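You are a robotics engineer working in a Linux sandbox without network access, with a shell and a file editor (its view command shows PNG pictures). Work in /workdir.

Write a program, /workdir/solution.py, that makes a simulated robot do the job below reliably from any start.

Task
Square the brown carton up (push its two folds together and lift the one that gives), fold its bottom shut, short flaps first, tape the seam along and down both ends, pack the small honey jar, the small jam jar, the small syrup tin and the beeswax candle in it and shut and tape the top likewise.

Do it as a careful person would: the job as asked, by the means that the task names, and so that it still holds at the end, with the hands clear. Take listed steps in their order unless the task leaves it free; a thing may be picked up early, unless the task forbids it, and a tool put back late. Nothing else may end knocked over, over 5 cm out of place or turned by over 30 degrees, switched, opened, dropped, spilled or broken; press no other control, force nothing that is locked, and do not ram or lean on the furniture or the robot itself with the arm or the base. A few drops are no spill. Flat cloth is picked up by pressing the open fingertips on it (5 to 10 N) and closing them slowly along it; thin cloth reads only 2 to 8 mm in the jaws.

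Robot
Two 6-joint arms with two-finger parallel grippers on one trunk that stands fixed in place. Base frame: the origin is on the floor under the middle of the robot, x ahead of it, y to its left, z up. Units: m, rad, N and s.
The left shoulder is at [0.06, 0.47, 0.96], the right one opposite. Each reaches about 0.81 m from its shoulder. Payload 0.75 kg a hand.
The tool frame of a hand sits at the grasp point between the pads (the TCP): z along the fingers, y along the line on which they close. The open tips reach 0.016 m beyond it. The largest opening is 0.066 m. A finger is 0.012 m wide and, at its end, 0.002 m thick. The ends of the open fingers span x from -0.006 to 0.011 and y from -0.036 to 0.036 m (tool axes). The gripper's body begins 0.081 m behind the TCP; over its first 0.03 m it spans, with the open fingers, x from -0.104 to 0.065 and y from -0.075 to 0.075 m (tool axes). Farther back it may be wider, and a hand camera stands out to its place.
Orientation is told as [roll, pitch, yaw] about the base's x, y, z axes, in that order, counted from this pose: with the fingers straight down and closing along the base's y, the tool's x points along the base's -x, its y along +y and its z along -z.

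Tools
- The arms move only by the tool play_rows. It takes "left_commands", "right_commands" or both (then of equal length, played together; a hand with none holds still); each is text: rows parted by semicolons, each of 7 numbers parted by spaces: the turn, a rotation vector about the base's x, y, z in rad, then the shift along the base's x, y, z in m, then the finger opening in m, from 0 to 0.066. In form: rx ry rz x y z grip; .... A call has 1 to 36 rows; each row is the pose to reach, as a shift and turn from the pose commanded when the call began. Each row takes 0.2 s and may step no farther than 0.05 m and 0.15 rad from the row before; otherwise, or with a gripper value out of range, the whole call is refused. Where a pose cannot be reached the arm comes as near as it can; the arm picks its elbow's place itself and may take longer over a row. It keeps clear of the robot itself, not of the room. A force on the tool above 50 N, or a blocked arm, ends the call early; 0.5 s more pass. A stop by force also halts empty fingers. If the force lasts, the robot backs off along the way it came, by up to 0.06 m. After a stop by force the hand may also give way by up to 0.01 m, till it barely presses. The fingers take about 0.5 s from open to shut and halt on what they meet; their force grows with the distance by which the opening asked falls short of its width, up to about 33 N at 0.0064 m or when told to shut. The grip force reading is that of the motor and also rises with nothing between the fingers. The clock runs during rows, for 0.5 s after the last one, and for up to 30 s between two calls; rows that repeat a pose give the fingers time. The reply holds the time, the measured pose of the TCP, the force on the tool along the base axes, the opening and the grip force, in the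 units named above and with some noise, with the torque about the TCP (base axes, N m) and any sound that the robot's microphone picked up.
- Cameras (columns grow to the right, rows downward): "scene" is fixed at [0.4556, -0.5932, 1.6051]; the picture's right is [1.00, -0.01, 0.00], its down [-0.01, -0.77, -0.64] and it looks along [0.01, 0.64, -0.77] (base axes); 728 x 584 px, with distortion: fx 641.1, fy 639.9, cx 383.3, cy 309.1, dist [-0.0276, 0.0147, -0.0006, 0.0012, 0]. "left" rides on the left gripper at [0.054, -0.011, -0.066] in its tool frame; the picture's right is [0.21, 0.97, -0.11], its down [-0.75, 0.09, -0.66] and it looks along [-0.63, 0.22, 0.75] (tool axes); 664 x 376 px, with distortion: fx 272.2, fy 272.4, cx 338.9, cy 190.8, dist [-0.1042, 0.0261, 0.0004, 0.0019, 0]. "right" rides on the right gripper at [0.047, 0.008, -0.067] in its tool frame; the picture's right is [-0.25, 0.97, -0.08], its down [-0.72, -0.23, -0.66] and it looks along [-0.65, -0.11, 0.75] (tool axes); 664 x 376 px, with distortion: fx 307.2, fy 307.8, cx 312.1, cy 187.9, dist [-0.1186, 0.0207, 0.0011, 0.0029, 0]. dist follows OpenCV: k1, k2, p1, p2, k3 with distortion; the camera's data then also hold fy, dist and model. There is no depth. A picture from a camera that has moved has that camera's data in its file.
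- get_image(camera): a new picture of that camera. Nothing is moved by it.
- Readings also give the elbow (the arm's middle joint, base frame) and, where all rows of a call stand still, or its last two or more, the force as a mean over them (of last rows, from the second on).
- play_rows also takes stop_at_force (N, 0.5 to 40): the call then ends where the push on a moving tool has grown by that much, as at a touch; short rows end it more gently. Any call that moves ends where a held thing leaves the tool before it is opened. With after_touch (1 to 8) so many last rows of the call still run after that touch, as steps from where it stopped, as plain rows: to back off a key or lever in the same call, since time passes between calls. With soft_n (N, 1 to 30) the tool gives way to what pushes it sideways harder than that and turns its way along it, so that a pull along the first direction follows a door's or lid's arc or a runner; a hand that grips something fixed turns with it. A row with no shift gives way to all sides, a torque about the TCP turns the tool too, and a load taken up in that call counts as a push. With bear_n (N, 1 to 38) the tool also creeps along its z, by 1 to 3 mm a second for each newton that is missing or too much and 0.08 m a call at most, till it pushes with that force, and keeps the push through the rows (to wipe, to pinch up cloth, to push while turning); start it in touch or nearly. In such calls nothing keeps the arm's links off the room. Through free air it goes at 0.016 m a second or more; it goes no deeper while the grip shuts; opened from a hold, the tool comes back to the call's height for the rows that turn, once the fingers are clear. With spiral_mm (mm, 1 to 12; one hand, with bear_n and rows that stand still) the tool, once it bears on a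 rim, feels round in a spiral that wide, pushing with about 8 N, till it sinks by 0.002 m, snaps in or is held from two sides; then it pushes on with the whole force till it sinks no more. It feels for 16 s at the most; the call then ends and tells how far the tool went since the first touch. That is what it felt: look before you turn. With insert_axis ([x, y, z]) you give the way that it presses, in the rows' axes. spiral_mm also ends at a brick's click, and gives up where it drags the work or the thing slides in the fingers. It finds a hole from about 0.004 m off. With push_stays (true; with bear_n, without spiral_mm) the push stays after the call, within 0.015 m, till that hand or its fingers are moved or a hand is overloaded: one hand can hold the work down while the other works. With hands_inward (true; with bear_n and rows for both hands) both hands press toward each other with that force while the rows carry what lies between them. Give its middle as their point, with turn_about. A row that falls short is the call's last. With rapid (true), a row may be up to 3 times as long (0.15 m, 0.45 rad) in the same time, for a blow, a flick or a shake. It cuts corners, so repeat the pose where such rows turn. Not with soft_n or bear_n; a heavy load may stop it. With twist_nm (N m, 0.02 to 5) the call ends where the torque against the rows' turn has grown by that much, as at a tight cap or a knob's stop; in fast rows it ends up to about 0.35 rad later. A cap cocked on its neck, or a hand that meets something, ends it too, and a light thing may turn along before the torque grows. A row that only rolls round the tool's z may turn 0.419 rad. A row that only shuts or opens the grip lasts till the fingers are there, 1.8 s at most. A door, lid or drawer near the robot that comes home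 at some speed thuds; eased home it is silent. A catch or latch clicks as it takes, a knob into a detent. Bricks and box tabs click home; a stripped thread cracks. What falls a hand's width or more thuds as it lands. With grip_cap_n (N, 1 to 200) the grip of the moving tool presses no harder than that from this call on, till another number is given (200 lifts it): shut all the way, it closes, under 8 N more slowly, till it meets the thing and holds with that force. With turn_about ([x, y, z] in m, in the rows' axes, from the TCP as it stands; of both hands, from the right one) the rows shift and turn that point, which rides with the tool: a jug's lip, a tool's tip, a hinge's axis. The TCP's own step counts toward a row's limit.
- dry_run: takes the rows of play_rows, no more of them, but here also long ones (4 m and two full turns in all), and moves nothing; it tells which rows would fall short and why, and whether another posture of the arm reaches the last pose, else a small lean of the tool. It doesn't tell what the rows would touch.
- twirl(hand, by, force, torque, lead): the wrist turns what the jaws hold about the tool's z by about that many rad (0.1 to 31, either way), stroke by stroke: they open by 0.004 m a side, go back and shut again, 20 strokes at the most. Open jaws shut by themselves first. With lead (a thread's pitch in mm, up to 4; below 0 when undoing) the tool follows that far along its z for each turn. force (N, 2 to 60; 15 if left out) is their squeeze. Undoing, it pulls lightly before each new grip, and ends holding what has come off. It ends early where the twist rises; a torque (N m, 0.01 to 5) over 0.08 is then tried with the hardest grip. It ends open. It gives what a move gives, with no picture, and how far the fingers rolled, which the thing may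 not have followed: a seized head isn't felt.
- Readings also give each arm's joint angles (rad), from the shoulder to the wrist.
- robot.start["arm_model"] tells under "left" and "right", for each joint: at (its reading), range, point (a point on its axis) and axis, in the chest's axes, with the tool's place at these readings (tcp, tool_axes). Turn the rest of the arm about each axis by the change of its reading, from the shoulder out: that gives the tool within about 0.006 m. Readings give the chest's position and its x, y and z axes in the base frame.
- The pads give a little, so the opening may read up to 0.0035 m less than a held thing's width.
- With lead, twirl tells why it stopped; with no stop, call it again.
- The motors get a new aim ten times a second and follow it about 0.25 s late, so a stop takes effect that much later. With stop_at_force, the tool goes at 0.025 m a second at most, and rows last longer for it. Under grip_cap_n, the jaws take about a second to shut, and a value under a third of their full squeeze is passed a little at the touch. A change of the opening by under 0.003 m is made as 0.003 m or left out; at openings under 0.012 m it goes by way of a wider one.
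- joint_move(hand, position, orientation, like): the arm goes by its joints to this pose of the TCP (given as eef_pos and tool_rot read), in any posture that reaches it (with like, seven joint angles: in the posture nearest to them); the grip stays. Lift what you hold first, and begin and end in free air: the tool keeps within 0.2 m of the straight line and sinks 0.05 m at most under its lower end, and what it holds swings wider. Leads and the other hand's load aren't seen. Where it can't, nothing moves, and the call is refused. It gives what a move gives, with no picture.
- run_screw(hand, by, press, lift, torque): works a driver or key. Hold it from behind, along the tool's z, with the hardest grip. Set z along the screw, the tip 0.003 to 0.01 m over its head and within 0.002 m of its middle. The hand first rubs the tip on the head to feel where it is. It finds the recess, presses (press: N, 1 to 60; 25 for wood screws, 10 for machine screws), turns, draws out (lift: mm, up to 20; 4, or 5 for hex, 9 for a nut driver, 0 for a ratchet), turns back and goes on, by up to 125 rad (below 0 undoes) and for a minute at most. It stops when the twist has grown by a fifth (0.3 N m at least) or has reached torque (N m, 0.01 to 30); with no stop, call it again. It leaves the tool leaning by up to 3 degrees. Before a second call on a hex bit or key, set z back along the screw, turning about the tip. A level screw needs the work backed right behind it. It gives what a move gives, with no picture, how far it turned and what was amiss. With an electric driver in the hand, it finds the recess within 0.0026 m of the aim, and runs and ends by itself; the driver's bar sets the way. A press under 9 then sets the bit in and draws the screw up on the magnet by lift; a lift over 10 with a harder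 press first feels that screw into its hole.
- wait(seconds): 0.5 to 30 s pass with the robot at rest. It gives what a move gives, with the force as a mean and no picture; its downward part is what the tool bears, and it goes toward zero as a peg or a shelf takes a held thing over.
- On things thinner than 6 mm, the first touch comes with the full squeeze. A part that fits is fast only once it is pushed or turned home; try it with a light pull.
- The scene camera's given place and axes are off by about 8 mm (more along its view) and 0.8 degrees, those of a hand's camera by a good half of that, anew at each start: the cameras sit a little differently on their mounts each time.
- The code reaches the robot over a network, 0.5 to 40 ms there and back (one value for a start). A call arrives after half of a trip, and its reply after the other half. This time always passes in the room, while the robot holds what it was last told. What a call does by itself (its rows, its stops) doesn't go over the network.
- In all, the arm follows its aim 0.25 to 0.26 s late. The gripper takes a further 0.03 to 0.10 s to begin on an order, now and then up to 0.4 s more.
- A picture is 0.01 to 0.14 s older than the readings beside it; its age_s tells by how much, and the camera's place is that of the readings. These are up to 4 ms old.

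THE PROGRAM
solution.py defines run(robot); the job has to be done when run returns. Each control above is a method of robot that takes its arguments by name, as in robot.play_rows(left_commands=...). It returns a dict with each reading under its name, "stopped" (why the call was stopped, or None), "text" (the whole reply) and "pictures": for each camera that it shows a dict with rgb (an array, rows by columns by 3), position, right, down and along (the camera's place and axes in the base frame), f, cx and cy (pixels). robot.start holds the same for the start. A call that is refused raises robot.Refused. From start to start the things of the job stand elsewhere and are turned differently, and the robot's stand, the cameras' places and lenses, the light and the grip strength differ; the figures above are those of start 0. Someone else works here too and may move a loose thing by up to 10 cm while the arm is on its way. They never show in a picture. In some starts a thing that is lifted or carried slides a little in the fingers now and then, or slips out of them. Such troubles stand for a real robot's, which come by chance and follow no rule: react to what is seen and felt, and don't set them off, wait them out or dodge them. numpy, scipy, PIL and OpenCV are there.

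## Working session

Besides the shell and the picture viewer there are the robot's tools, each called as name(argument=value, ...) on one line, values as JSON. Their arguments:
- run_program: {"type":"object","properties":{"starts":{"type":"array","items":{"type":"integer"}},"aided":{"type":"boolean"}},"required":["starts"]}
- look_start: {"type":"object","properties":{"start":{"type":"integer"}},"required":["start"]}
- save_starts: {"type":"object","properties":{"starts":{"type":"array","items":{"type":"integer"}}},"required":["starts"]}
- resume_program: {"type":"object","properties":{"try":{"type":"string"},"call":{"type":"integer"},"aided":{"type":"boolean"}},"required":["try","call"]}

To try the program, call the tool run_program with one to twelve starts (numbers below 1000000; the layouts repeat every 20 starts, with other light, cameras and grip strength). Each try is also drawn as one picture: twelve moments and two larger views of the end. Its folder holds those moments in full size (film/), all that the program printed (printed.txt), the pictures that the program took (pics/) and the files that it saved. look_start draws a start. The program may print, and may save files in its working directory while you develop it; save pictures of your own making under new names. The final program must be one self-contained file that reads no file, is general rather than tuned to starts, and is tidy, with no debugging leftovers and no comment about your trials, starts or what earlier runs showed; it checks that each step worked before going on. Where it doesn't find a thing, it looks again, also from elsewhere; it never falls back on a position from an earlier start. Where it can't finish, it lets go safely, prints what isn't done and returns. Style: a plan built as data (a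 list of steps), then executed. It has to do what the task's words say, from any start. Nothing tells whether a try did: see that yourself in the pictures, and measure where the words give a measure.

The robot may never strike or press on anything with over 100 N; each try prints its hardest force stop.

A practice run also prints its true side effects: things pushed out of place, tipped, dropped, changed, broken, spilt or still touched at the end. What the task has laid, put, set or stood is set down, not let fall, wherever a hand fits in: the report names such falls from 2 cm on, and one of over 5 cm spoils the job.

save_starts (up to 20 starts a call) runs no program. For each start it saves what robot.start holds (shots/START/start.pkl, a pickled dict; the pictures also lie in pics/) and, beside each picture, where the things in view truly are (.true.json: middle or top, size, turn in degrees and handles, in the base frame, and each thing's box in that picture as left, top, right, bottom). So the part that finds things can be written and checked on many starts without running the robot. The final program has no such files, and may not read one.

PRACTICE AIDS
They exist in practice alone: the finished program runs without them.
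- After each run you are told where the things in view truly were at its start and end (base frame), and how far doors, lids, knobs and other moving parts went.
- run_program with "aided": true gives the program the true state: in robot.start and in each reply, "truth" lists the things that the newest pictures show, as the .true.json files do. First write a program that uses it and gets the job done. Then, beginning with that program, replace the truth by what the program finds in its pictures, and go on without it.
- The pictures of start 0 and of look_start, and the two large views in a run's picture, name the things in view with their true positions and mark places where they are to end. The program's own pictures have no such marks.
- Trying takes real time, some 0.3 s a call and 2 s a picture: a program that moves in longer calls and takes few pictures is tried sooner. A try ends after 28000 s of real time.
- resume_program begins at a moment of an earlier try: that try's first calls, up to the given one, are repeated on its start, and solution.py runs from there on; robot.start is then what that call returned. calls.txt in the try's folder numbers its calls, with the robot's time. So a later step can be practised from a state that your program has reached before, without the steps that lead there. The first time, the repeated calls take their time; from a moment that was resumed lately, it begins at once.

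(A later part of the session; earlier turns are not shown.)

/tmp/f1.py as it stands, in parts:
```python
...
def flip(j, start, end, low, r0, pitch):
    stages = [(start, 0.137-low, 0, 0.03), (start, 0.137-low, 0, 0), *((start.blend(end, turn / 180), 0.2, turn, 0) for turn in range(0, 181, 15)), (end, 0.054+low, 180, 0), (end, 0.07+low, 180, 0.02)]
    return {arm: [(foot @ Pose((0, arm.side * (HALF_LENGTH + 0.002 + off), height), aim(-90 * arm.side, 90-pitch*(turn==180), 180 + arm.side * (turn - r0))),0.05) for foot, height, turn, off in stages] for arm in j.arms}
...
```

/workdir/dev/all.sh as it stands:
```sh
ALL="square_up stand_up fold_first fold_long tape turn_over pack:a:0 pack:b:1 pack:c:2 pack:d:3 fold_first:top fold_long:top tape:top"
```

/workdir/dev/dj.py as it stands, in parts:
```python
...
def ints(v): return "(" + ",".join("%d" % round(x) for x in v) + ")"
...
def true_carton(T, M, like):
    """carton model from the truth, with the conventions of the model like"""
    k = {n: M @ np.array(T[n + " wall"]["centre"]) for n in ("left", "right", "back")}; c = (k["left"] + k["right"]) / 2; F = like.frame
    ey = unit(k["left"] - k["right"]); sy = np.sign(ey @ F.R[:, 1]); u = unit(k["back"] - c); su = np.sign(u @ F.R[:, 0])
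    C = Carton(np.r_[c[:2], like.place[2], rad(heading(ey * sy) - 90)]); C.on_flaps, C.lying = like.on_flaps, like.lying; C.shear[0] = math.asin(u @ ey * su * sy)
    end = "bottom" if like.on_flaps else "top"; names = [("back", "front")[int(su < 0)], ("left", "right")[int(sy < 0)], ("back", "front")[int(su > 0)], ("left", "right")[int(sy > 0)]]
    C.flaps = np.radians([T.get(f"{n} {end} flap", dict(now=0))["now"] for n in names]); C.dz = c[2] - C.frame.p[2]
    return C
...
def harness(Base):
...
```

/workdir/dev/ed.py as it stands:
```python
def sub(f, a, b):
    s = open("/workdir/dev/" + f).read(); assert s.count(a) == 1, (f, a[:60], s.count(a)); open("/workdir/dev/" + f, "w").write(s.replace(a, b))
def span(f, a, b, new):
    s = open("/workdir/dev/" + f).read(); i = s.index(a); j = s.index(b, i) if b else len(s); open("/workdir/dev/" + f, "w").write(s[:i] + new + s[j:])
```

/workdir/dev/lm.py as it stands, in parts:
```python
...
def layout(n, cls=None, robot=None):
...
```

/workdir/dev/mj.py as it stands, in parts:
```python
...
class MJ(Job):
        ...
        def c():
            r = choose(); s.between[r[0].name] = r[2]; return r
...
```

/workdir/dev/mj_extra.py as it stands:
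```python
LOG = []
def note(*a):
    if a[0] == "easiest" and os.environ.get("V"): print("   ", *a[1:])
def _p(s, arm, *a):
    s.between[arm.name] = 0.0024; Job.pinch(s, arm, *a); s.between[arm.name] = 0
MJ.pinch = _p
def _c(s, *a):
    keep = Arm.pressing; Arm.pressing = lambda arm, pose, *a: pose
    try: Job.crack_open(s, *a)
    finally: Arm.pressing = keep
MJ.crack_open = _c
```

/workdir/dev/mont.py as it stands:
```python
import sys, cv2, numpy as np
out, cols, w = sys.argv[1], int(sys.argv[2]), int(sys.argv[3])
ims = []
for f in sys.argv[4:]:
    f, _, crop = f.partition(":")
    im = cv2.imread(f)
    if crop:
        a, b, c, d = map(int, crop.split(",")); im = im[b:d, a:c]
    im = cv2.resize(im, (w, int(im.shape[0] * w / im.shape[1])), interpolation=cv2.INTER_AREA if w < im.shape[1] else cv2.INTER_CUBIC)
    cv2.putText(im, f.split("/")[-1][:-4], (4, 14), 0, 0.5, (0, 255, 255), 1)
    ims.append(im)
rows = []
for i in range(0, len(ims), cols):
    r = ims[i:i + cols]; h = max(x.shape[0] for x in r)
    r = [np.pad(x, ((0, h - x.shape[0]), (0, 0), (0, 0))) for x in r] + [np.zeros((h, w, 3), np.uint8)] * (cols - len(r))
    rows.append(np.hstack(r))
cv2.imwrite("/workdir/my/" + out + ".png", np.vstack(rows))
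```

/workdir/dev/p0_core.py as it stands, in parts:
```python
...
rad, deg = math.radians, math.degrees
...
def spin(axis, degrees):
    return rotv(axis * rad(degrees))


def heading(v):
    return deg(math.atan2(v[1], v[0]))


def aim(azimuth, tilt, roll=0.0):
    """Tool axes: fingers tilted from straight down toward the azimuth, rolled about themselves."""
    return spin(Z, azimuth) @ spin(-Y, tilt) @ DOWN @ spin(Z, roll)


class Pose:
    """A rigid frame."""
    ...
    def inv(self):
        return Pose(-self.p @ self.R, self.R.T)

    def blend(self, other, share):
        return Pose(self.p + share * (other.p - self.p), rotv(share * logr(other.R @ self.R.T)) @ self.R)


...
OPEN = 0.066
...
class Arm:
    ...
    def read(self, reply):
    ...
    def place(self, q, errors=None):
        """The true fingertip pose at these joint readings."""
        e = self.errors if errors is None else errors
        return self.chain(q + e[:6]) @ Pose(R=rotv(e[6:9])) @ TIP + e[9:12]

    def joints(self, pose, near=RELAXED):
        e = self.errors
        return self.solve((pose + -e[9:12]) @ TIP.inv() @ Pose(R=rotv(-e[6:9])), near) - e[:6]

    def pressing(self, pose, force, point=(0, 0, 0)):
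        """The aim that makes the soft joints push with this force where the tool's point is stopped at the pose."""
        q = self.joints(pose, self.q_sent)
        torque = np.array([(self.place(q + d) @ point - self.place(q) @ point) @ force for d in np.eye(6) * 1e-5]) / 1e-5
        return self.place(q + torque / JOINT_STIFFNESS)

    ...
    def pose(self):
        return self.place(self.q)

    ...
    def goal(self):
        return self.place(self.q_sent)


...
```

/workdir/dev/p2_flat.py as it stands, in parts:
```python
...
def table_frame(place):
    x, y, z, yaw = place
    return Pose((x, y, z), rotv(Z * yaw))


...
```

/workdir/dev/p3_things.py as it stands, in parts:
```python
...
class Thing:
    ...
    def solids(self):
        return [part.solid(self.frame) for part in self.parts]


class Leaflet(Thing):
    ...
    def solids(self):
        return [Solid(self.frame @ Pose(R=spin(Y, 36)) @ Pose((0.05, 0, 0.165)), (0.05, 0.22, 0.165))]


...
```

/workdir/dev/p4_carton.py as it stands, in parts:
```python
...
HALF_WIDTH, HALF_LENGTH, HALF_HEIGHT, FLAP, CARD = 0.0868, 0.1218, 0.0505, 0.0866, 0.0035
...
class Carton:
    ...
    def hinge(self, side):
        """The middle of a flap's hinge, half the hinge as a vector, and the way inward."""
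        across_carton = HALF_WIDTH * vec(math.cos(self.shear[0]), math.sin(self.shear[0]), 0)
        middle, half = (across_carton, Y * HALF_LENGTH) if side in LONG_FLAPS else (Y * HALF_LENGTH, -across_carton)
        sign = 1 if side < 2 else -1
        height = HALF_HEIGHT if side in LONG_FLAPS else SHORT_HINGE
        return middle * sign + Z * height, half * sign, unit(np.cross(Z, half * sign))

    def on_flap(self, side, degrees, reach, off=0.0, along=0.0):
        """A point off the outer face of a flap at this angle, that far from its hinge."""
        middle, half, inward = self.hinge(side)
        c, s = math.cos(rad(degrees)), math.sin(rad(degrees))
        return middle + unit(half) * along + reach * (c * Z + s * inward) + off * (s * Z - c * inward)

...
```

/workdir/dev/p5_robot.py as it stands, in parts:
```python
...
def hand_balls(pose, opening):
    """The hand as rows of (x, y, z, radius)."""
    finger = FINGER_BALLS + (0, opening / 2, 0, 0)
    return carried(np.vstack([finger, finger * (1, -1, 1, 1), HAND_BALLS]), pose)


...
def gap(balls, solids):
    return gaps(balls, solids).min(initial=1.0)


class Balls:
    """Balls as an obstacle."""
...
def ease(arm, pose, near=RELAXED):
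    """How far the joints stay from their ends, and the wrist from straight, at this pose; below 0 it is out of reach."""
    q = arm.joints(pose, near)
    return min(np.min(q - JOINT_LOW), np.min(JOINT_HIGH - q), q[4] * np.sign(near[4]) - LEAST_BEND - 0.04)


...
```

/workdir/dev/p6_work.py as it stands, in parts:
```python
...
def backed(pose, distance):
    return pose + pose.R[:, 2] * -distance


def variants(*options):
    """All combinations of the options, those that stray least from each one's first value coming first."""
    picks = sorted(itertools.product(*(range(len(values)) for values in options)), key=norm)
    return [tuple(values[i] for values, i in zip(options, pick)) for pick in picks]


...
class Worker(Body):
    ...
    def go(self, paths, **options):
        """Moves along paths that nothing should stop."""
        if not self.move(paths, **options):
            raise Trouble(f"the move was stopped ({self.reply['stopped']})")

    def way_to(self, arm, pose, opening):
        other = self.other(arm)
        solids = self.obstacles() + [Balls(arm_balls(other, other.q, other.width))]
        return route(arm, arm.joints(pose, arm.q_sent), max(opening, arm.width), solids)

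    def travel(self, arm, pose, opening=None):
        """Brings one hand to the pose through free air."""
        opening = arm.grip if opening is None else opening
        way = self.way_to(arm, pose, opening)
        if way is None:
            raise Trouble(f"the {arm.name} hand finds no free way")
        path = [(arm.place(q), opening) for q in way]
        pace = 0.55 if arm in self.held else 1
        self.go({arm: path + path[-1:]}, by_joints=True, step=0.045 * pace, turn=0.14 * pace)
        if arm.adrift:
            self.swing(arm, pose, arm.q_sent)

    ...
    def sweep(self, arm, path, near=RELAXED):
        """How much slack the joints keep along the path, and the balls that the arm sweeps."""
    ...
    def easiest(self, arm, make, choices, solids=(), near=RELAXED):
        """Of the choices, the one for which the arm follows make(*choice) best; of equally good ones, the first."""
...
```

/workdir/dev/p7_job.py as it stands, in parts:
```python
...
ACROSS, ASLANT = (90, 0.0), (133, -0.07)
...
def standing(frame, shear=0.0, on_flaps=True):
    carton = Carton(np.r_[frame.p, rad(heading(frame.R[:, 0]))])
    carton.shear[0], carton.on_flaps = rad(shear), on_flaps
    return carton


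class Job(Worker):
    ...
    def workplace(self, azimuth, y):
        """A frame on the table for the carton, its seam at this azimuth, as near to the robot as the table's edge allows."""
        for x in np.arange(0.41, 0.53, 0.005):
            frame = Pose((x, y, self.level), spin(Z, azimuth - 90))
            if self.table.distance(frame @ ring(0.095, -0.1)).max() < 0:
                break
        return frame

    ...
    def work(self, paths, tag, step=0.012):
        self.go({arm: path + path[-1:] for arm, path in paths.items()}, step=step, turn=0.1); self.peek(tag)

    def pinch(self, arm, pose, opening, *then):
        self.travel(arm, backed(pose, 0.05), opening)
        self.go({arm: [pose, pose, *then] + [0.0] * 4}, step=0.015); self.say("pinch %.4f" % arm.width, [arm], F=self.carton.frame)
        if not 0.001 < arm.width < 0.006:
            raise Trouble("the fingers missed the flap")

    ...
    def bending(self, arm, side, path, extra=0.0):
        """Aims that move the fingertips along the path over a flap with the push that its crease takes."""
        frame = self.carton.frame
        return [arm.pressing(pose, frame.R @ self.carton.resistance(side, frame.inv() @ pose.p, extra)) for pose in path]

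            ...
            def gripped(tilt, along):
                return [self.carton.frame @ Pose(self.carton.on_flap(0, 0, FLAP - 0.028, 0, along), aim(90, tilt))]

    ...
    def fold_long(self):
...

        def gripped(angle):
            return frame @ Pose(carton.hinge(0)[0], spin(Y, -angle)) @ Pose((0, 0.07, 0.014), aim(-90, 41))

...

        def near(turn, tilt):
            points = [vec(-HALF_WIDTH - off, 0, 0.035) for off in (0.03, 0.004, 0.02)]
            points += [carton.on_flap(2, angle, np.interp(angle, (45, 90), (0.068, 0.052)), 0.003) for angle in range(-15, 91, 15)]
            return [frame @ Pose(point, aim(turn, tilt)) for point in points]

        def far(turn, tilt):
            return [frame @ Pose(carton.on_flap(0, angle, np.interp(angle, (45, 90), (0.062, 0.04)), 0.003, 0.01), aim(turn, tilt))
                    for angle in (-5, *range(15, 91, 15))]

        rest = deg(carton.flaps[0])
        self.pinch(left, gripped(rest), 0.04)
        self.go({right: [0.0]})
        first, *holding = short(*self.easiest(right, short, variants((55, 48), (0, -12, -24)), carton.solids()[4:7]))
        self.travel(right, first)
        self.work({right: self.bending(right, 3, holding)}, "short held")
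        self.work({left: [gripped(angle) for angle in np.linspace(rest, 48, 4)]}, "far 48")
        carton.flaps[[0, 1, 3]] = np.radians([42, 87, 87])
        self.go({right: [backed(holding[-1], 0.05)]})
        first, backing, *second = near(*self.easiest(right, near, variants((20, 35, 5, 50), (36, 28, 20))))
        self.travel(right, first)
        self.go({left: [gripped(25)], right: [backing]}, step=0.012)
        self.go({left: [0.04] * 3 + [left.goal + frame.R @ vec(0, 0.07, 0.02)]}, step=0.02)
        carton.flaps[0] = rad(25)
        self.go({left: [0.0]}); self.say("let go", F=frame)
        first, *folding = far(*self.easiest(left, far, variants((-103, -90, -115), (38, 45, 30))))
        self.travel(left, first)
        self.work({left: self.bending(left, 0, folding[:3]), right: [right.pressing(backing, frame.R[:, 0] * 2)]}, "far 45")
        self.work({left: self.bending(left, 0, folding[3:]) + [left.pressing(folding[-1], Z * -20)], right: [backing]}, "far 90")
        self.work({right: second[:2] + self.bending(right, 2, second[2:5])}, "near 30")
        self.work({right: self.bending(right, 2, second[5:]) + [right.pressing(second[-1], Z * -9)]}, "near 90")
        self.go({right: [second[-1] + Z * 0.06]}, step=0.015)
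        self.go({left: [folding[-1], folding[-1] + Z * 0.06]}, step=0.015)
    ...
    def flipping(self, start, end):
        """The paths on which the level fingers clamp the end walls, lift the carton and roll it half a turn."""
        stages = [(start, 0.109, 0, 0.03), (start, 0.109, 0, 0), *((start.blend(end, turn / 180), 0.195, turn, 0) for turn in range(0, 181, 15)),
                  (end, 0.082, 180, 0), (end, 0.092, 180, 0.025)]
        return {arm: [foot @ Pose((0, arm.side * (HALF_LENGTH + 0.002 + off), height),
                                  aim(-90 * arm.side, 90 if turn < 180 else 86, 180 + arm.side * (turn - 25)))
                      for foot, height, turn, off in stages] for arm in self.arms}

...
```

View /workdir/runs/074_start27/film.png

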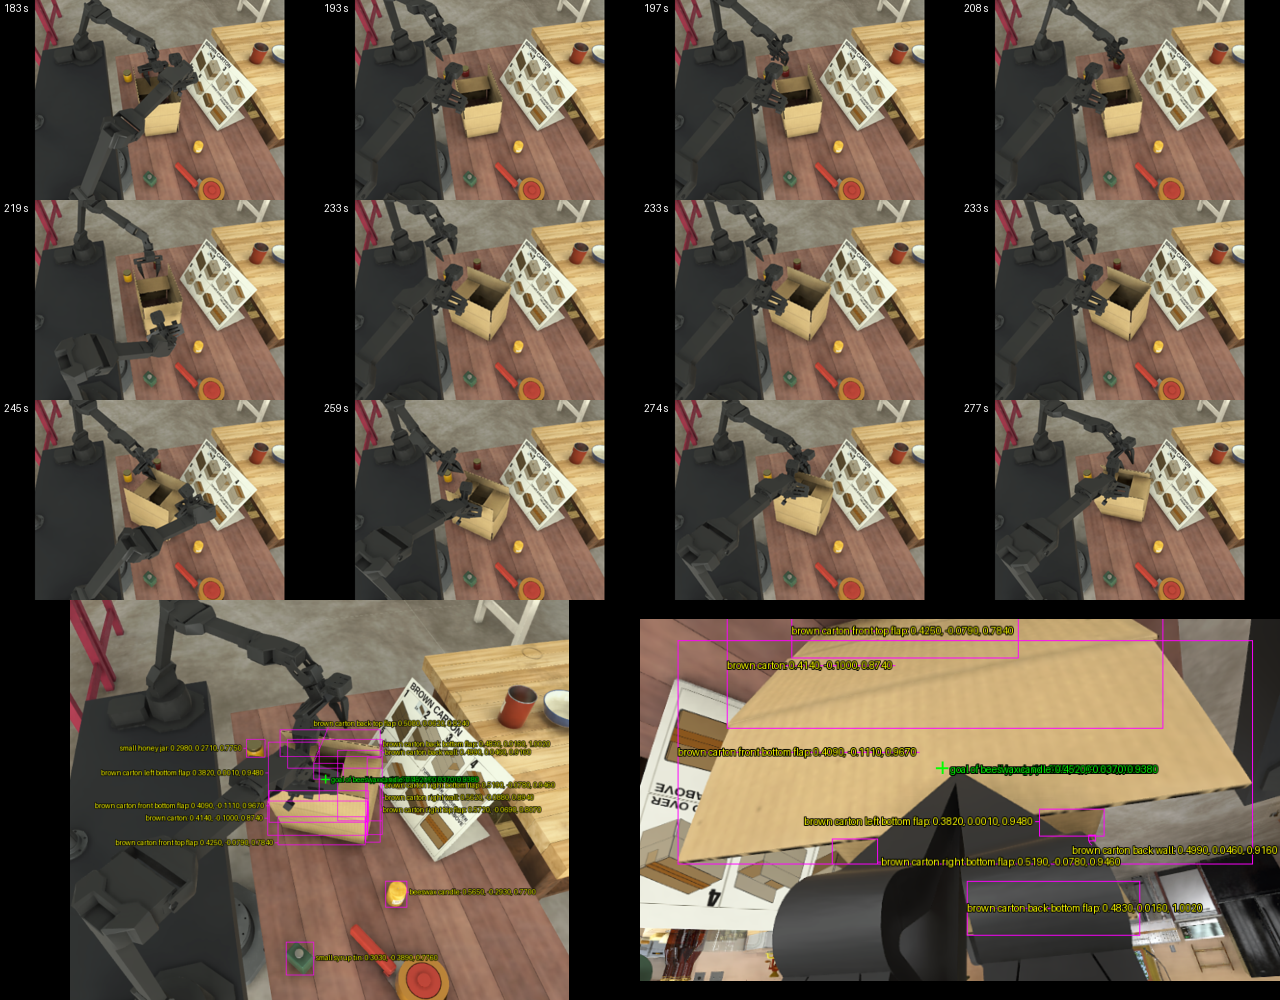

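```bash
cd /workdir/dev
cat > /tmp/f4.py <<'E'
exec(open("/workdir/dev/mj.py").read().split("if __name__")[0])
j = layout(1); c = standing(Pose((0,0,-0.1371)))
def G(a,y,r): return Pose(c.hinge(0)[0], spin(Y, -a)) @ Pose((0, y, r), aim(-90, 41))
S={}
for a in (0,12,22,32,40): c.flaps[0]=rad(a); s=c.solids(); S[a]=[s[4],s[6]]
frames=[standing(Pose((x,-0.07,j.level),spin(Z,43)),0,f).frame for x in (0.41,0.45) for f in (0,1)]
for y,r in ((0.075,0.02),(0.09,0.02),(0.085,0.035)):
  H={a:Balls(hand_balls(G(a,y,r),0.003)) for a in S}; res=[]
  for lean,tilt,yaw,x in itertools.product((10,16,22,28,34),(-6,0,6,12,18),(-45,-30,-15,0,15,30,150,180,210),(-0.02,-0.01,0,0.01)):
    R=spin(X,lean)@spin(-Y,tilt)@aim(yaw,0); P3=Pose(c.on_flap(3,96,0.055,0.003)+X*x,R); P1=Pose(c.on_flap(1,93,0.072,0.003)+X*x,R)
    B3,B1=hand_balls(P3,0),hand_balls(P1,0)
    g=min([gap(B3,S[a]) for a in (0,12,22)]+[gap(B1,S[a]+[H[a]]) for a in (12,22,32,40)])
    if g>0:
        e=min(ease(j.right,F@P) for F in frames for P in (P1,P3,Pose(c.on_flap(3,-25,0.055,0.003)+X*x,R)))
        res.append((round(g*1000),round(e,2),lean,tilt,yaw,x))
  res.sort(reverse=True); print(y,r,[x for x in res if x[1]>0.03][:5], res[:2])
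  print([round(min(ease(j.left,F@G(a,y,r)) for a in (0,20,40,58)),2) for F in frames])
E
python3 /tmp/f4.py | sed 's/np.float64//g'
```

```text
0.075 0.02 [(8, (0.36), 34, 18, 30, 0.01), (7, (0.36), 34, 18, 15, 0.01), (7, (0.23), 34, 12, 30, 0), (6, (0.48), 16, 18, -45, 0.01), (6, (0.44), 22, 18, -30, 0.01)] [(12, (-0.01), 34, 12, 15, 0.01), (8, (0.36), 34, 18, 30, 0.01)]
[(-0.01), (0.23), (0.04), (0.27)]
0.09 0.02 [(10, (0.12), 28, 12, 0, 0.01), (9, (0.48), 16, 18, -30, 0.01), (9, (0.41), 16, 12, -30, 0), (9, (0.28), 16, 12, -30, 0.01), (9, (0.13), 10, 6, -45, 0)] [(12, (-0.01), 34, 12, 15, 0.01), (10, (0.12), 28, 12, 0, 0.01)]
[(-0.03), (0.21), (0.01), (0.25)]
0.085 0.035 [(12, (0.28), 16, 12, -15, 0.01), (11, (0.51), 10, 18, -30, 0.01), (11, (0.48), 16, 18, -30, 0.01), (11, (0.35), 10, 12, -15, 0.01), (11, (0.21), 22, 12, 0, 0.01)] [(12, (0.28), 16, 12, -15, 0.01), (12, (-0.01), 34, 12, 15, 0.01)]
[(0.01), (0.26), (0.06), (0.3)]
```

```bash
cd /workdir/dev; cat > /tmp/e.py <<'E'
from ed import *
f="p7_job.py"
span(f,"        def gripped(angle):\n            return frame @ Pose(carton.hinge","        def near(turn",'''        def gripped(tilt, *angles):
            return [frame @ Pose(carton.hinge(0)[0], spin(Y, -angle)) @ Pose((0, 0.085, 0.03), aim(-90, tilt)) for angle in angles or (0, 55)]

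        def short(side, reach, *angles):
            hand = spin(X, 16) @ spin(-Y, 15) @ aim(-25, 0)
            return [frame @ Pose(carton.on_flap(side, angle, reach, 0.003) + X * 0.008, hand) for angle in angles]

''')
span(f,"        rest = deg(carton.flaps[0])","        first, backing",'''        tilt, = self.easiest(left, gripped, variants((41, 35, 30, 25)))
        self.pinch(left, *gripped(tilt, deg(carton.flaps[0])), 0.04)
        first, *holding = short(3, 0.055, *np.linspace(deg(carton.flaps[3]) - 30, 96, 6))
        self.travel(right, first, 0.0)
        self.work({right: self.bending(right, 3, holding)}, "short held")
        self.work({left: gripped(tilt, 10, 20)}, "far 20")
        over, pressed = short(1, 0.072, 55, 92)
        self.work({right: [holding[-1] + Z * 0.05, over, right.pressing(pressed, Z * -6)]}, "left held")
        self.work({left: gripped(tilt, 30, 40)}, "far 40")
        carton.flaps[[0, 1, 3]] = np.radians([40, 87, 87])
        self.go({right: [backed(pressed, 0.06)]})
''')
span(f,"        self.go({left: [gripped(25)]","        self.go({left: [0.04]",'''        self.work({left: gripped(tilt, 48, 55), right: [backing]}, "far 55")
        self.go({left: gripped(tilt, 42, 30)}, step=0.012)
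''')
sub(f,"        carton.flaps[0] = rad(25)\n","        carton.flaps[0] = rad(28)\n")
sub(f,"(0.062, 0.04)), 0.003, 0.01)","(0.062, 0.04)), 0.003)")
E
PYTHONPATH=. python3 /tmp/e.py; . ./all.sh; python3 mj.py "$ALL" 12 7| cut -c1-150; ./mkd survey $ALL
```

```text
12 ok 770s/16s hon(60,18)(62,23) syr(47,-34)(58,-37) tap(60,-52)(60,-52) hon(62,23)(49,2) jam(68,-38)(41,-16) syr(58,-37)(48,-9) can(68,16)(62,24) can
7 ok 687s/15s hon(35,25)(29,26) jam(48,26)(56,29) tap(52,-48)(52,-48) hon(29,26)(45,-2) jam(56,29)(37,-2) syr(30,-39)(45,-5) can(56,-29)(37,-5) tap(52
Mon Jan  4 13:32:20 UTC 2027
```

resume_program(try="074_start27", call=153, aided=true)

```text
start 27: the program ran to its end; ended at 420 s after 89 calls; force stops 0; side effects: none; picture: runs/075_start27/film.png
truly, at the start (base frame, m): small honey jar middle [0.351, 0.247, 0.775], turned -174.0 degrees; brown carton inside top [0.392, 0.017, 0.829], turned -102.0 degrees; small jam jar middle [0.483, 0.26, 0.772], turned 170.0 degrees; small syrup tin middle [0.303, -0.389, 0.776], turned 125.0 degrees; beeswax candle middle [0.565, -0.293, 0.77], turned 32.0 degrees; brown carton left bottom flap middle [0.354, 0.061, 0.75], turned to 0.0 degrees (shut 90.0, open 0.0); brown carton front bottom flap middle [0.343, 0.027, 0.743], turned to 0.0 degrees (shut 90.0, open 0.0); brown carton left wall middle [0.442, 0.042, 0.75], turned to 2.0 degrees (shut 90.0, open 0.0); brown carton back bottom flap middle [0.308, -0.139, 0.752], turned to 0.0 degrees (shut 90.0, open 0.0); brown carton right bottom flap middle [0.305, -0.174, 0.746], turned to -0.0 degrees (shut 90.0, open 0.0); brown carton left top flap middle [0.53, 0.024, 0.75], turned to 0.0 degrees (shut 90.0, open 0.0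); brown carton back wall middle [0.4, -0.158, 0.752], turned to 178.0 degrees (shut 90.0, open 0.0); brown carton front top flap middle [0.527, -0.011, 0.743], turned to 0.0 degrees (shut 90.0, open 0.0); brown carton right wall middle [0.393, -0.193, 0.746], turned to 2.0 degrees (shut 90.0, open 0.0); brown carton back top flap middle [0.492, -0.178, 0.752], turned to 0.0 degrees (shut 90.0, open 0.0); brown carton right top flap middle [0.481, -0.211, 0.746], turned to -0.0 degrees (shut 90.0, open 0.0)
truly, at the end (base frame, m): brown carton middle [0.391, -0.097, 0.877], turned -47.0 degrees; small honey jar middle [0.298, 0.271, 0.775], turned -174.0 degrees; brown carton inside top [0.455, -0.038, 0.922], turned -47.0 degrees; small jam jar middle [0.505, 0.335, 0.772], turned 170.0 degrees; small syrup tin middle [0.303, -0.389, 0.776], turned 125.0 degrees; beeswax candle middle [0.565, -0.293, 0.77], turned 32.0 degrees; brown carton right wall middle [0.537, -0.127, 0.877], turned to 90.4 degrees (shut 90.0, open 0.0); brown carton left wall middle [0.372, 0.052, 0.877], turned to 90.4 degrees (shut 90.0, open 0.0); brown carton right bottom flap middle [0.543, -0.133, 0.966], turned to -11.4 degrees (shut 90.0, open 0.0); brown carton left bottom flap middle [0.401, 0.021, 0.927], turned to 86.3 degrees (shut 90.0, open 0.0); brown carton left top flap middle [0.372, 0.052, 0.787], turned to 0.0 degrees (shut 90.0, open 0.0); brown carton right top flap middle [0.537, -0.127, 0.787], turned to 0.0 degrees (shut 90.0, open 0.0); brown carton front bottom flap middle [0.413, -0.076, 0.959], turned to 44.1 degrees (shut 90.0, open 0.0); brown carton back wall middle [0.517, 0.022, 0.877], turned to 89.6 degrees (shut 90.0, open 0.0); brown carton back bottom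 flap middle [0.509, 0.014, 0.97], turned to 15.7 degrees (shut 90.0, open 0.0); brown carton front top flap middle [0.392, -0.095, 0.784], turned to 2.4 degrees (shut 90.0, open 0.0)
truly, parts that move: brown carton left bottom flap turns from 90 (shut) to 0 (open) degrees: 0 at the start, 0 to 102.2 on the way, 86.3 at the end; brown carton front bottom flap turns from 90 (shut) to 0 (open) degrees: 0 at the start, -5.7 to 90.3 on the way, 44.1 at the end; brown carton left wall turns from 90 (shut) to 0 (open) degrees: 2 at the start, 2 to 91 on the way, 90.4 at the end; brown carton back bottom flap turns from 90 (shut) to 0 (open) degrees: 0 at the start, 0 to 44.7 on the way, 15.7 at the end; brown carton right bottom flap turns from 90 (shut) to 0 (open) degrees: -0 at the start, -35.3 to -0 on the way, -11.4 at the end; brown carton left top flap turns from 90 (shut) to 0 (open) degrees: 0 at the start, 0 to 0 on the way, 0 at the end; brown carton back wall turns from 90 (shut) to 0 (open) degrees: 178 at the start, 89 to 178 on the way, 89.6 at the end; brown carton front top flap turns from 90 (shut) to 0 (open) degrees: 0 at the start, -8.6 to 10.6 on the way, 2.4 at the end
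resumed 074_start27 aslant 0.0002
TROUBLE tape the carton does not stay at its workplace [1649, 1492]
```

```bash
cd /workdir/dev; ./nt 75 -
```

```text
== 075_start27
guess (0,0,0) yaw0 sh-1/-1 fl(0,84,0,0)/(0,84,0,0) dz-2
MARK aslant call 5 t=234.8
pinch 0.0024 L(87,82,82) e(0,-1,2) F(0,10,0) lb=84 lw=88
short held L(89,82,82) e(3,-1,1) F(1,9,-1) R(12,-88,64) e(5,-19,27) F(8,-10,31) kt=4 lb=77 lw=88 rb=-23 | (-4,1,0) yaw-1 sh-1/-2
far 20 L(80,82,81) e(3,-1,2) F(6,12,0) R(12,-88,64) e(5,-19,26) F(7,-11,31) kb=17 kt=4 lb=77 lw=88 rb=-23 | (-4,1,0) yaw-1 sh-1/-2
left held L(76,81,83) e(0,-2,4) F(1,6,1) R(1,49,35) e(-1,1,-1) F(1,1,5) kb=16 lb=102 lw=88 rb=-14 | (0,1,0) yaw-0 sh-1/-2
far 40 L(68,80,76) e(0,-3,3) F(6,10,1) R(1,47,35) e(-1,0,-2) F(1,0,4) kb=36 lb=102 lw=88 rb=-14 | (0,1,0) yaw0 sh-1/-2
far 55 L(68,81,77) e(6,-2,10) F(8,10,8) R(-92,0,35) e(-1,0,0) F(-12,-1,-1) kb=45 fb=-6 ft=-4 lb=84 lw=87 rb=-14 | (-7,0,0) yaw-1 sh-1/-3
let go L(71,153,95) e(-1,0,-2) F(-2,-11,-2) R(-91,-1,35) e(0,-1,0) F(-9,0,0) kb=20 lb=84 lw=88 rb=-14
far 45 L(60,-5,104) e(20,-5,13) F(8,0,12) R(-88,0,37) e(1,0,1) F(-10,0,0) kb=34 lb=82 lw=88 rb=-14 | (-5,0,0) yaw-0 sh-1/-2
far 90 L(80,-2,60) e(31,-19,58) F(9,-15,34) R(-96,0,30) e(-5,0,-5) F(-6,1,3) kb=34 kt=-5 ft=6 lb=82 lw=88 rb=-14 | (4,0,0) yaw-1 sh-1/-2
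near 30 L(100,-1,59) e(50,-19,57) F(18,-2,30) R(-59,1,114) e(-6,-1,4) F(-23,-1,5) kb=34 kt=9 fb=14 ft=-9 lb=84 lw=89 rb=-14 | (-16,-1,0) yaw0 sh-1/-1
near 90 L(77,0,60) e(27,-18,58) F(8,-6,27) R(-39,1,54) e(4,0,15) F(0,0,22) kb=34 kt=-5 fb=90 ft=11 lb=90 lw=90 rb=-14 | (7,1,0) yaw1 sh-1/0
MARK fold_long call 25 t=281.0
guess (-97,-106,0) yaw-13 sh-1/1 fl(52,87,52,87)/(16,86,44,-14) dz-2
clamped L(0,129,17) e(0,1,-1) F(4,10,0) R(-2,-129,13) e(-2,-1,-5) F(19,-10,-2) kb=16 kt=2 fb=44 ft=2 lb=86 lw=90 rb=-14 | (-2,0,0) yaw0 sh1/1
carried L(0,125,16) e(0,2,-2) F(1,15,-1) R(-2,-132,18) e(-2,-8,0) F(9,-9,-1) kb=16 fb=44 ft=2 lb=86 lw=90 rb=-12 | (-28,3,0) yaw1 sh0/-0
guess (-27,3,0) yaw1 sh0/0 fl(16,86,44,-14)/(16,86,44,-11) dz-2
clamped L(-1,128,17) e(-1,0,-1) F(1,13,-1) R(-1,-129,14) e(-1,-1,-4) F(20,-8,0) kb=16 fb=44 ft=2 lb=86 lw=90 rb=-11 | (-1,1,0) yaw1 sh0/1
carried L(0,125,14) e(0,1,-4) F(1,13,-1) R(-2,-133,13) e(-2,-9,-5) F(15,-10,-1) kb=16 fb=44 ft=2 lb=86 lw=90 rb=-11 | (-30,4,0) yaw1 sh0/0
guess (-29,3,0) yaw1 sh0/0 fl(16,86,44,-11)/(16,86,44,-11) dz-2
clamped L(0,128,16) e(0,0,-2) F(0,13,0) R(-1,-129,13) e(-1,-2,-5) F(20,-9,0) kb=16 fb=44 ft=2 lb=86 lw=90 rb=-11 | (-2,2,0) yaw1 sh0/1
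carried L(0,124,14) e(0,1,-4) F(2,12,-1) R(-3,-133,14) e(-3,-9,-4) F(16,-10,-1) kb=16 fb=44 ft=2 lb=86 lw=90 rb=-11 | (-32,5,0) yaw1 sh0/0
guess (-33,4,0) yaw1 sh0/0 fl(16,86,44,-11)/(16,86,44,-11) dz-2
clamped L(-1,128,18) e(-1,1,0) F(0,12,0) R(-1,-129,12) e(-1,-2,-6) F(21,-7,0) kb=16 fb=44 ft=2 lb=86 lw=90 rb=-11 | (0,1,0) yaw1 sh0/0
carried L(0,125,14) e(0,2,-4) F(2,12,-2) R(-2,-132,14) e(-2,-8,-4) F(16,-11,-2) kb=16 fb=44 ft=2 lb=86 lw=90 rb=-11 | (-30,3,0) yaw1 sh0/0
guess (-31,3,0) yaw1 sh0/0 fl(16,86,44,-11)/(16,86,44,-11) dz-2
clamped L(0,127,17) e(0,-1,-1) F(1,12,0) R(-1,-130,12) e(-1,-2,-6) F(21,-8,0) kb=16 fb=44 ft=2 lb=86 lw=90 rb=-11 | (-1,2,0) yaw1 sh0/1
carried L(0,125,15) e(0,1,-3) F(1,12,0) R(-3,-133,13) e(-3,-9,-5) F(16,-12,-2) kb=16 fb=44 ft=2 lb=86 lw=90 rb=-11 | (-24,4,0) yaw1 sh0/0
guess (-24,3,0) yaw1 sh0/0 fl(16,86,44,-11)/(16,86,44,-11) dz-2
clamped L(0,128,17) e(0,0,-1) F(0,14,-1) R(-1,-130,13) e(-1,-2,-5) F(20,-10,0) kb=16 fb=44 ft=2 lb=86 lw=90 rb=-11 | (-1,2,0) yaw1 sh0/1
carried L(0,126,13) e(0,2,-5) F(2,11,-1) R(-1,-132,13) e(-1,-8,-5) F(15,-9,-1) kb=16 fb=44 ft=2 lb=86 lw=90 rb=-11 | (-17,4,0) yaw1 sh0/0
TROUBLE the carton does not stay at its workplace
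```

```bash
cd /workdir/dev; ls ../runs/075*/film; grep easiest ../runs/075*/notes.txt | tr '\n' ' '; sed -n 158,166p ../runs/075*/calls.txt | cut -c1-150; python3 mont.py a 3 420 $(ls ../runs/075*/film/* | head -6 | sed 's/$/:100,60,620,480/')
```

```text
00_183s.png
01_208s.png
02_233s.png
03_235s.png
04_266s.png
05_284s.png
06_300s.png
07_324s.png
08_350s.png
09_374s.png
10_404s.png
11_420s.png
easiest gripped (41,) 0.0 easiest near (20, 28) 0.0 easiest far (-103, 38) 0.0 easiest sliding (32, 0) 0.7 easiest sliding (32, 30) 0.8 easiest sliding (32, 0) 0.2 easiest sliding (32, 15) 0.3 easiest sliding (32, 0) 0.2 easiest sliding (32, 15) 0.3 easiest sliding (32, 0) 0.2 easiest sliding (32, 15) 0.3 easiest sliding (32, 0) 0.2 easiest sliding (32, 15) 0.3 easiest sliding (32, 0) 0.2 easiest sliding (32, 15) 0.3 158 234.8 s get_image
159 236.8 s play_rows
160 239.4 s play_rows
161 241.7 s play_rows
162 245.1 s play_rows
163 246.6 s play_rows
164 251.6 s play_rows
165 253.1 s play_rows
166 254.3 s play_rows
```

View /workdir/my/a.png

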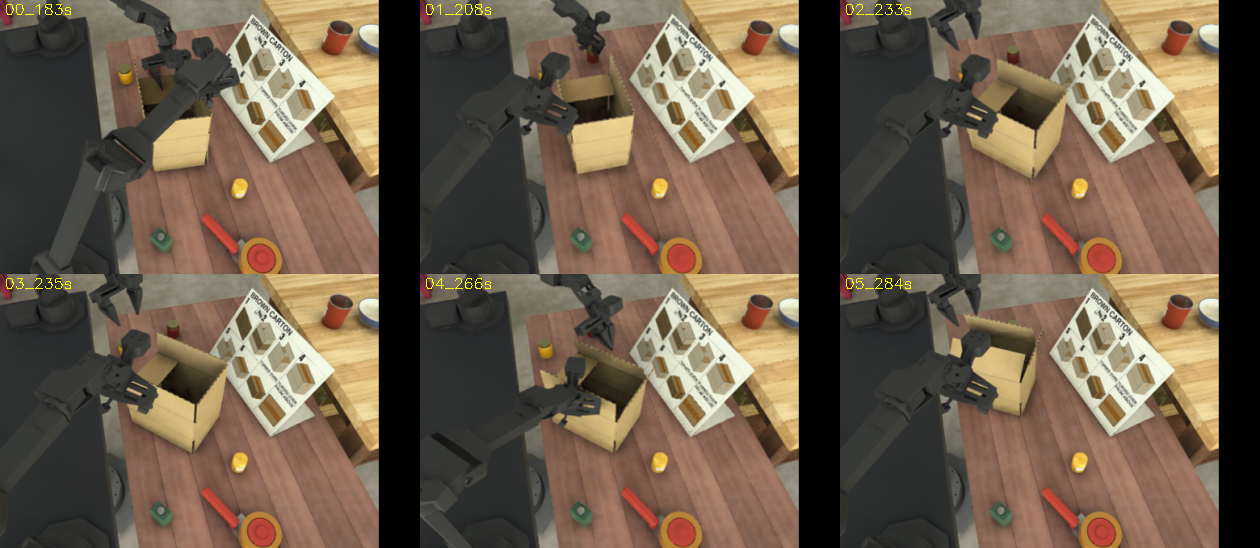

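```bash
cd /workdir/dev; cat mkx; cat > /tmp/e.py <<'E'
from ed import *
f="p6_work.py"
sub(f,"max(opening, arm.width), solids)","arm.width if arm in self.held else opening, solids)")
sub(f,"        path = [(arm.place(q), opening) for q in way]\n","        path = [opening] * 2 * (opening < arm.grip) + [(arm.place(q), opening) for q in way]\n")
E
PYTHONPATH=. python3 /tmp/e.py; cat > x.py <<'E'
def run(robot):
    j = harness(Job)(robot); T = table_frame(j.carton.place); h = 0.155
    def hands(stop, out, R): return {a: T @ stop @ Pose((0, a.side * (HALF_LENGTH + out), h), R[a]) for a in j.arms}
    def log(tag):
        D = true_carton(j.robot.T, j.M, j.carton); F = table_frame(D.place); o = T.inv() @ F
        note(tag, ints(o.p[:2] * 1000), "%.0f" % heading(o.R[:, 0]), "sh%.0f" % deg(D.shear[0]), *[ints(F.inv() @ a.pose.p * 1000) + ints((a.pose.p - a.goal.p) @ F.R * 1000) for a in j.arms])
    for out, tl, tr, lean in ((0.006, 32, 32, 15), (0.010, 32, 32, 15), (0.010, 32, 52, 15)):
        j.carton = true_carton(j.robot.T, j.M, j.carton); T = table_frame(j.carton.place)
        R = {j.left: aim(-90, tl), j.right: spin(-Y, lean) @ aim(90, tr)}; s = -0.05 * np.sign((T.inv() @ j.workplace(*ASLANT).p)[0] * -1 + 0.005)
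        for a, p in hands(Pose(), 0.03, R).items(): j.travel(a, p, OPEN)
        sl = spin(Z, -25); stops = [Pose(), Pose(R=sl), Pose(sl[:, 1] * s, sl), Pose(sl[:, 1] * s), Pose(X * sl[0, 1] * s)]
        note("case", out, tl, tr, lean, s); last = stops[0]
        for stop in stops:
            P = [hands(last.blend(stop, k), out, R) for k in (0.25, 0.5, 0.75, 1, 1)]
            j.go({a: [p[a] for p in P] for a in j.arms}, step=0.012, turn=0.1); last = stop; log(ints(stop.p[:2] * 1000))
        j.go({a: [p] for a, p in hands(stop, 0.03, R).items()}, step=0.01)
E
./mkx x.py
```

```text
#!/bin/bash
# mkx file.py : dev solution = parts + harness + experiment file
cd /workdir/dev; cat p[0-9]_*.py dj.py "$@" > ../solution.py; python3 -m py_compile ../solution.py; date
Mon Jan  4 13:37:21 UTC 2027
```

resume_program(try="074_start27", call=153, aided=true)

```text
start 27: the program ran to its end; ended at 279 s after 24 calls; force stops 0; side effects: none; picture: runs/076_start27/film.png
truly, at the start (base frame, m): small honey jar middle [0.351, 0.247, 0.775], turned -174.0 degrees; brown carton inside top [0.392, 0.017, 0.829], turned -102.0 degrees; small jam jar middle [0.483, 0.26, 0.772], turned 170.0 degrees; small syrup tin middle [0.303, -0.389, 0.776], turned 125.0 degrees; beeswax candle middle [0.565, -0.293, 0.77], turned 32.0 degrees; brown carton left bottom flap middle [0.354, 0.061, 0.75], turned to 0.0 degrees (shut 90.0, open 0.0); brown carton front bottom flap middle [0.343, 0.027, 0.743], turned to 0.0 degrees (shut 90.0, open 0.0); brown carton left wall middle [0.442, 0.042, 0.75], turned to 2.0 degrees (shut 90.0, open 0.0); brown carton back bottom flap middle [0.308, -0.139, 0.752], turned to 0.0 degrees (shut 90.0, open 0.0);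 brown carton right bottom flap middle [0.305, -0.174, 0.746], turned to -0.0 degrees (shut 90.0, open 0.0); brown carton left top flap middle [0.53, 0.024, 0.75], turned to 0.0 degrees (shut 90.0, open 0.0); brown carton back wall middle [0.4, -0.158, 0.752], turned to 178.0 degrees (shut 90.0, open 0.0); brown carton front top flap middle [0.527, -0.011, 0.743], turned to 0.0 degrees (shut 90.0, open 0.0); brown carton right wall middle [0.393, -0.193, 0.746], turned to 2.0 degrees (shut 90.0, open 0.0); brown carton back top flap middle [0.492, -0.178, 0.752], turned to 0.0 degrees (shut 90.0, open 0.0); brown carton right top flap middle [0.481, -0.211, 0.746], turned to -0.0 degrees (shut 90.0, open 0.0)
truly, at the end (base frame, m): brown carton middle [0.388, -0.109, 0.877], turned -45.0 degrees; small honey jar middle [0.298, 0.271, 0.775], turned -174.0 degrees; brown carton inside top [0.449, -0.048, 0.922], turned -45.0 degrees; small jam jar middle [0.505, 0.335, 0.772], turned 170.0 degrees; small syrup tin middle [0.303, -0.389, 0.776], turned 125.0 degrees; beeswax candle middle [0.565, -0.293, 0.77], turned 32.0 degrees; brown carton right wall middle [0.538, -0.137, 0.877], turned to 87.7 degrees (shut 90.0, open 0.0); brown carton left wall middle [0.366, 0.036, 0.877], turned to 87.7 degrees (shut 90.0, open 0.0); brown carton right bottom flap middle [0.537, -0.137, 0.967], turned to 0.0 degrees (shut 90.0, open 0.0); brown carton left bottom flap middle [0.395, 0.005, 0.933], turned to 77.9 degrees (shut 90.0, open 0.0); brown carton right top flap middle [0.537, -0.137, 0.787], turned to 0.0 degrees (shut 90.0, open 0.0); brown carton left top flap middle [0.366, 0.036, 0.787], turned to 0.0 degrees (shut 90.0, open 0.0); brown carton front bottom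 flap middle [0.388, -0.109, 0.971], turned to 0.3 degrees (shut 90.0, open 0.0); brown carton back wall middle [0.516, 0.009, 0.877], turned to 92.3 degrees (shut 90.0, open 0.0); brown carton front top flap middle [0.388, -0.109, 0.784], turned to 0.8 degrees (shut 90.0, open 0.0); brown carton back bottom flap middle [0.515, 0.008, 0.971], turned to 0.4 degrees (shut 90.0, open 0.0)
truly, parts that move: brown carton left bottom flap turns from 90 (shut) to 0 (open) degrees: 0 at the start, 0 to 84.4 on the way, 77.9 at the end; brown carton front bottom flap turns from 90 (shut) to 0 (open) degrees: 0 at the start, 0 to 0.3 on the way, 0.3 at the end; brown carton left wall turns from 90 (shut) to 0 (open) degrees: 2 at the start, 2 to 87.7 on the way, 87.7 at the end; brown carton back bottom flap turns from 90 (shut) to 0 (open) degrees: 0 at the start, 0 to 0.4 on the way, 0.4 at the end; brown carton right bottom flap turns from 90 (shut) to 0 (open) degrees: -0 at the start, -0 to -0 on the way, 0 at the end; brown carton left top flap turns from 90 (shut) to 0 (open) degrees: 0 at the start, 0 to 0 on the way, 0 at the end; brown carton back wall turns from 90 (shut) to 0 (open) degrees: 178 at the start, 92.3 to 178 on the way, 92.3 at the end; brown carton front top flap turns from 90 (shut) to 0 (open) degrees: 0 at the start, 0 to 0.9 on the way, 0.8 at the end
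resumed 074_start27 aslant 0.0002
```

```bash
cd /workdir/dev; ./nt 76 -
```

```text
== 076_start27
case 0.006 32 32 15 -0.05
(0,0) (0,-1) 2 sh-2 (2,129,155)(-2,1,0) (-4,-128,150)(0,-1,-5)
(0,0) (16,-9) -22 sh-2 (-12,130,155)(0,0,0) (-24,-127,152)(-1,-2,-3)
(-21,-45) (-5,-54) -23 sh-2 (-14,130,155)(0,0,0) (-23,-127,154)(1,-2,-1)
(-21,-45) (9,-47) 1 sh-2 (-27,130,155)(0,0,0) (-35,-127,153)(-1,-2,-2)
(-21,0) (10,0) 2 sh-2 (-26,130,152)(1,1,-3) (-37,-127,152)(-2,-1,-3)
case 0.01 32 32 15 -0.05
(0,0) (0,0) -0 sh-2 (0,131,156)(0,-1,1) (-1,-132,151)(-1,0,-4)
(0,0) (10,-6) -18 sh-2 (5,132,155)(1,-1,0) (-30,-131,153)(-1,-2,-2)
(-21,-45) (-1,-51) -23 sh-2 (-17,130,154)(0,1,-1) (-26,-135,153)(-1,-1,-2)
(-21,-45) (6,-50) -3 sh-2 (-34,133,155)(0,-1,0) (-21,-130,153)(-1,-2,-2)
(-21,0) (12,-4) -1 sh-2 (-34,136,151)(0,0,-4) (-33,-129,152)(-2,0,-3)
case 0.01 32 52 15 -0.05
(0,0) (0,0) 0 sh-2 (1,131,156)(1,0,1) (-1,-131,149)(-1,0,-6)
(0,0) (10,-6) -17 sh-2 (8,133,155)(1,0,0) (-31,-130,151)(-1,-1,-4)
(-21,-45) (-2,-52) -23 sh-2 (-16,130,155)(1,0,0) (-24,-134,153)(0,0,-2)
(-21,-45) (11,-49) -3 sh-2 (-40,133,155)(0,-1,0) (-26,-131,152)(-1,-2,-3)
(-21,0) (17,-5) -1 sh-2 (-42,136,152)(-1,0,-3) (-35,-127,152)(-1,0,-3)
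```

```bash
cd /workdir/dev
cat > /tmp/f5.py <<'E'
exec(open("/workdir/dev/mj.py").read().split("if __name__")[0])
j = layout(1)
for x in (0.39,0.41,0.45,0.49):
  for y in (-0.07,-0.03):
    out=[]
    for az in (90,100,108,115,122,133):
        S=Pose((x,y,j.level),spin(Z,az-90)); E=Pose((min(x,0.45),0,j.level))
        out.append("/".join("%.2f"%j.sweep(a,p)[0] for a,p in j.flipping(S,E).items()))
    print(x,y,*out)
print(j.left.joints(j.flipping(S,E)[j.left][-2]),j.left.joints(j.flipping(E,E)[j.left][3]))
E
python3 /tmp/f5.py
```

```text
0.39 -0.07 0.35/0.36 0.36/0.34 0.35/0.25 0.10/0.16 -0.11/0.04 -5.20/-0.37
0.39 -0.03 0.36/0.36 0.36/0.33 0.36/0.24 0.19/0.15 -0.08/0.02 -0.05/-0.37
0.41 -0.07 0.33/0.34 0.34/0.31 0.34/0.21 0.15/0.11 -0.11/-0.03 -0.05/-0.36
0.41 -0.03 0.34/0.34 0.34/0.30 0.34/0.20 0.24/0.09 -0.01/-0.06 -0.12/-0.36
0.45 -0.07 0.27/0.29 0.29/0.24 0.29/0.12 0.25/-0.02 -0.00/-0.29 -0.01/-0.35
0.45 -0.03 0.29/0.29 0.29/0.23 0.29/0.11 0.29/-0.04 0.08/-0.37 -0.09/-0.35
0.49 -0.07 0.20/0.28 0.29/0.15 0.29/-0.00 0.29/-0.26 0.09/-0.36 -0.11/-0.34
0.49 -0.03 0.23/0.26 0.29/0.14 0.29/-0.02 0.29/-0.37 0.17/-0.36 -0.05/-0.34
[-0.323  0.911  1.749 -1.828  1.361  2.24 ] [-0.323  0.65   1.84  -1.831  1.377 -0.8  ]
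```

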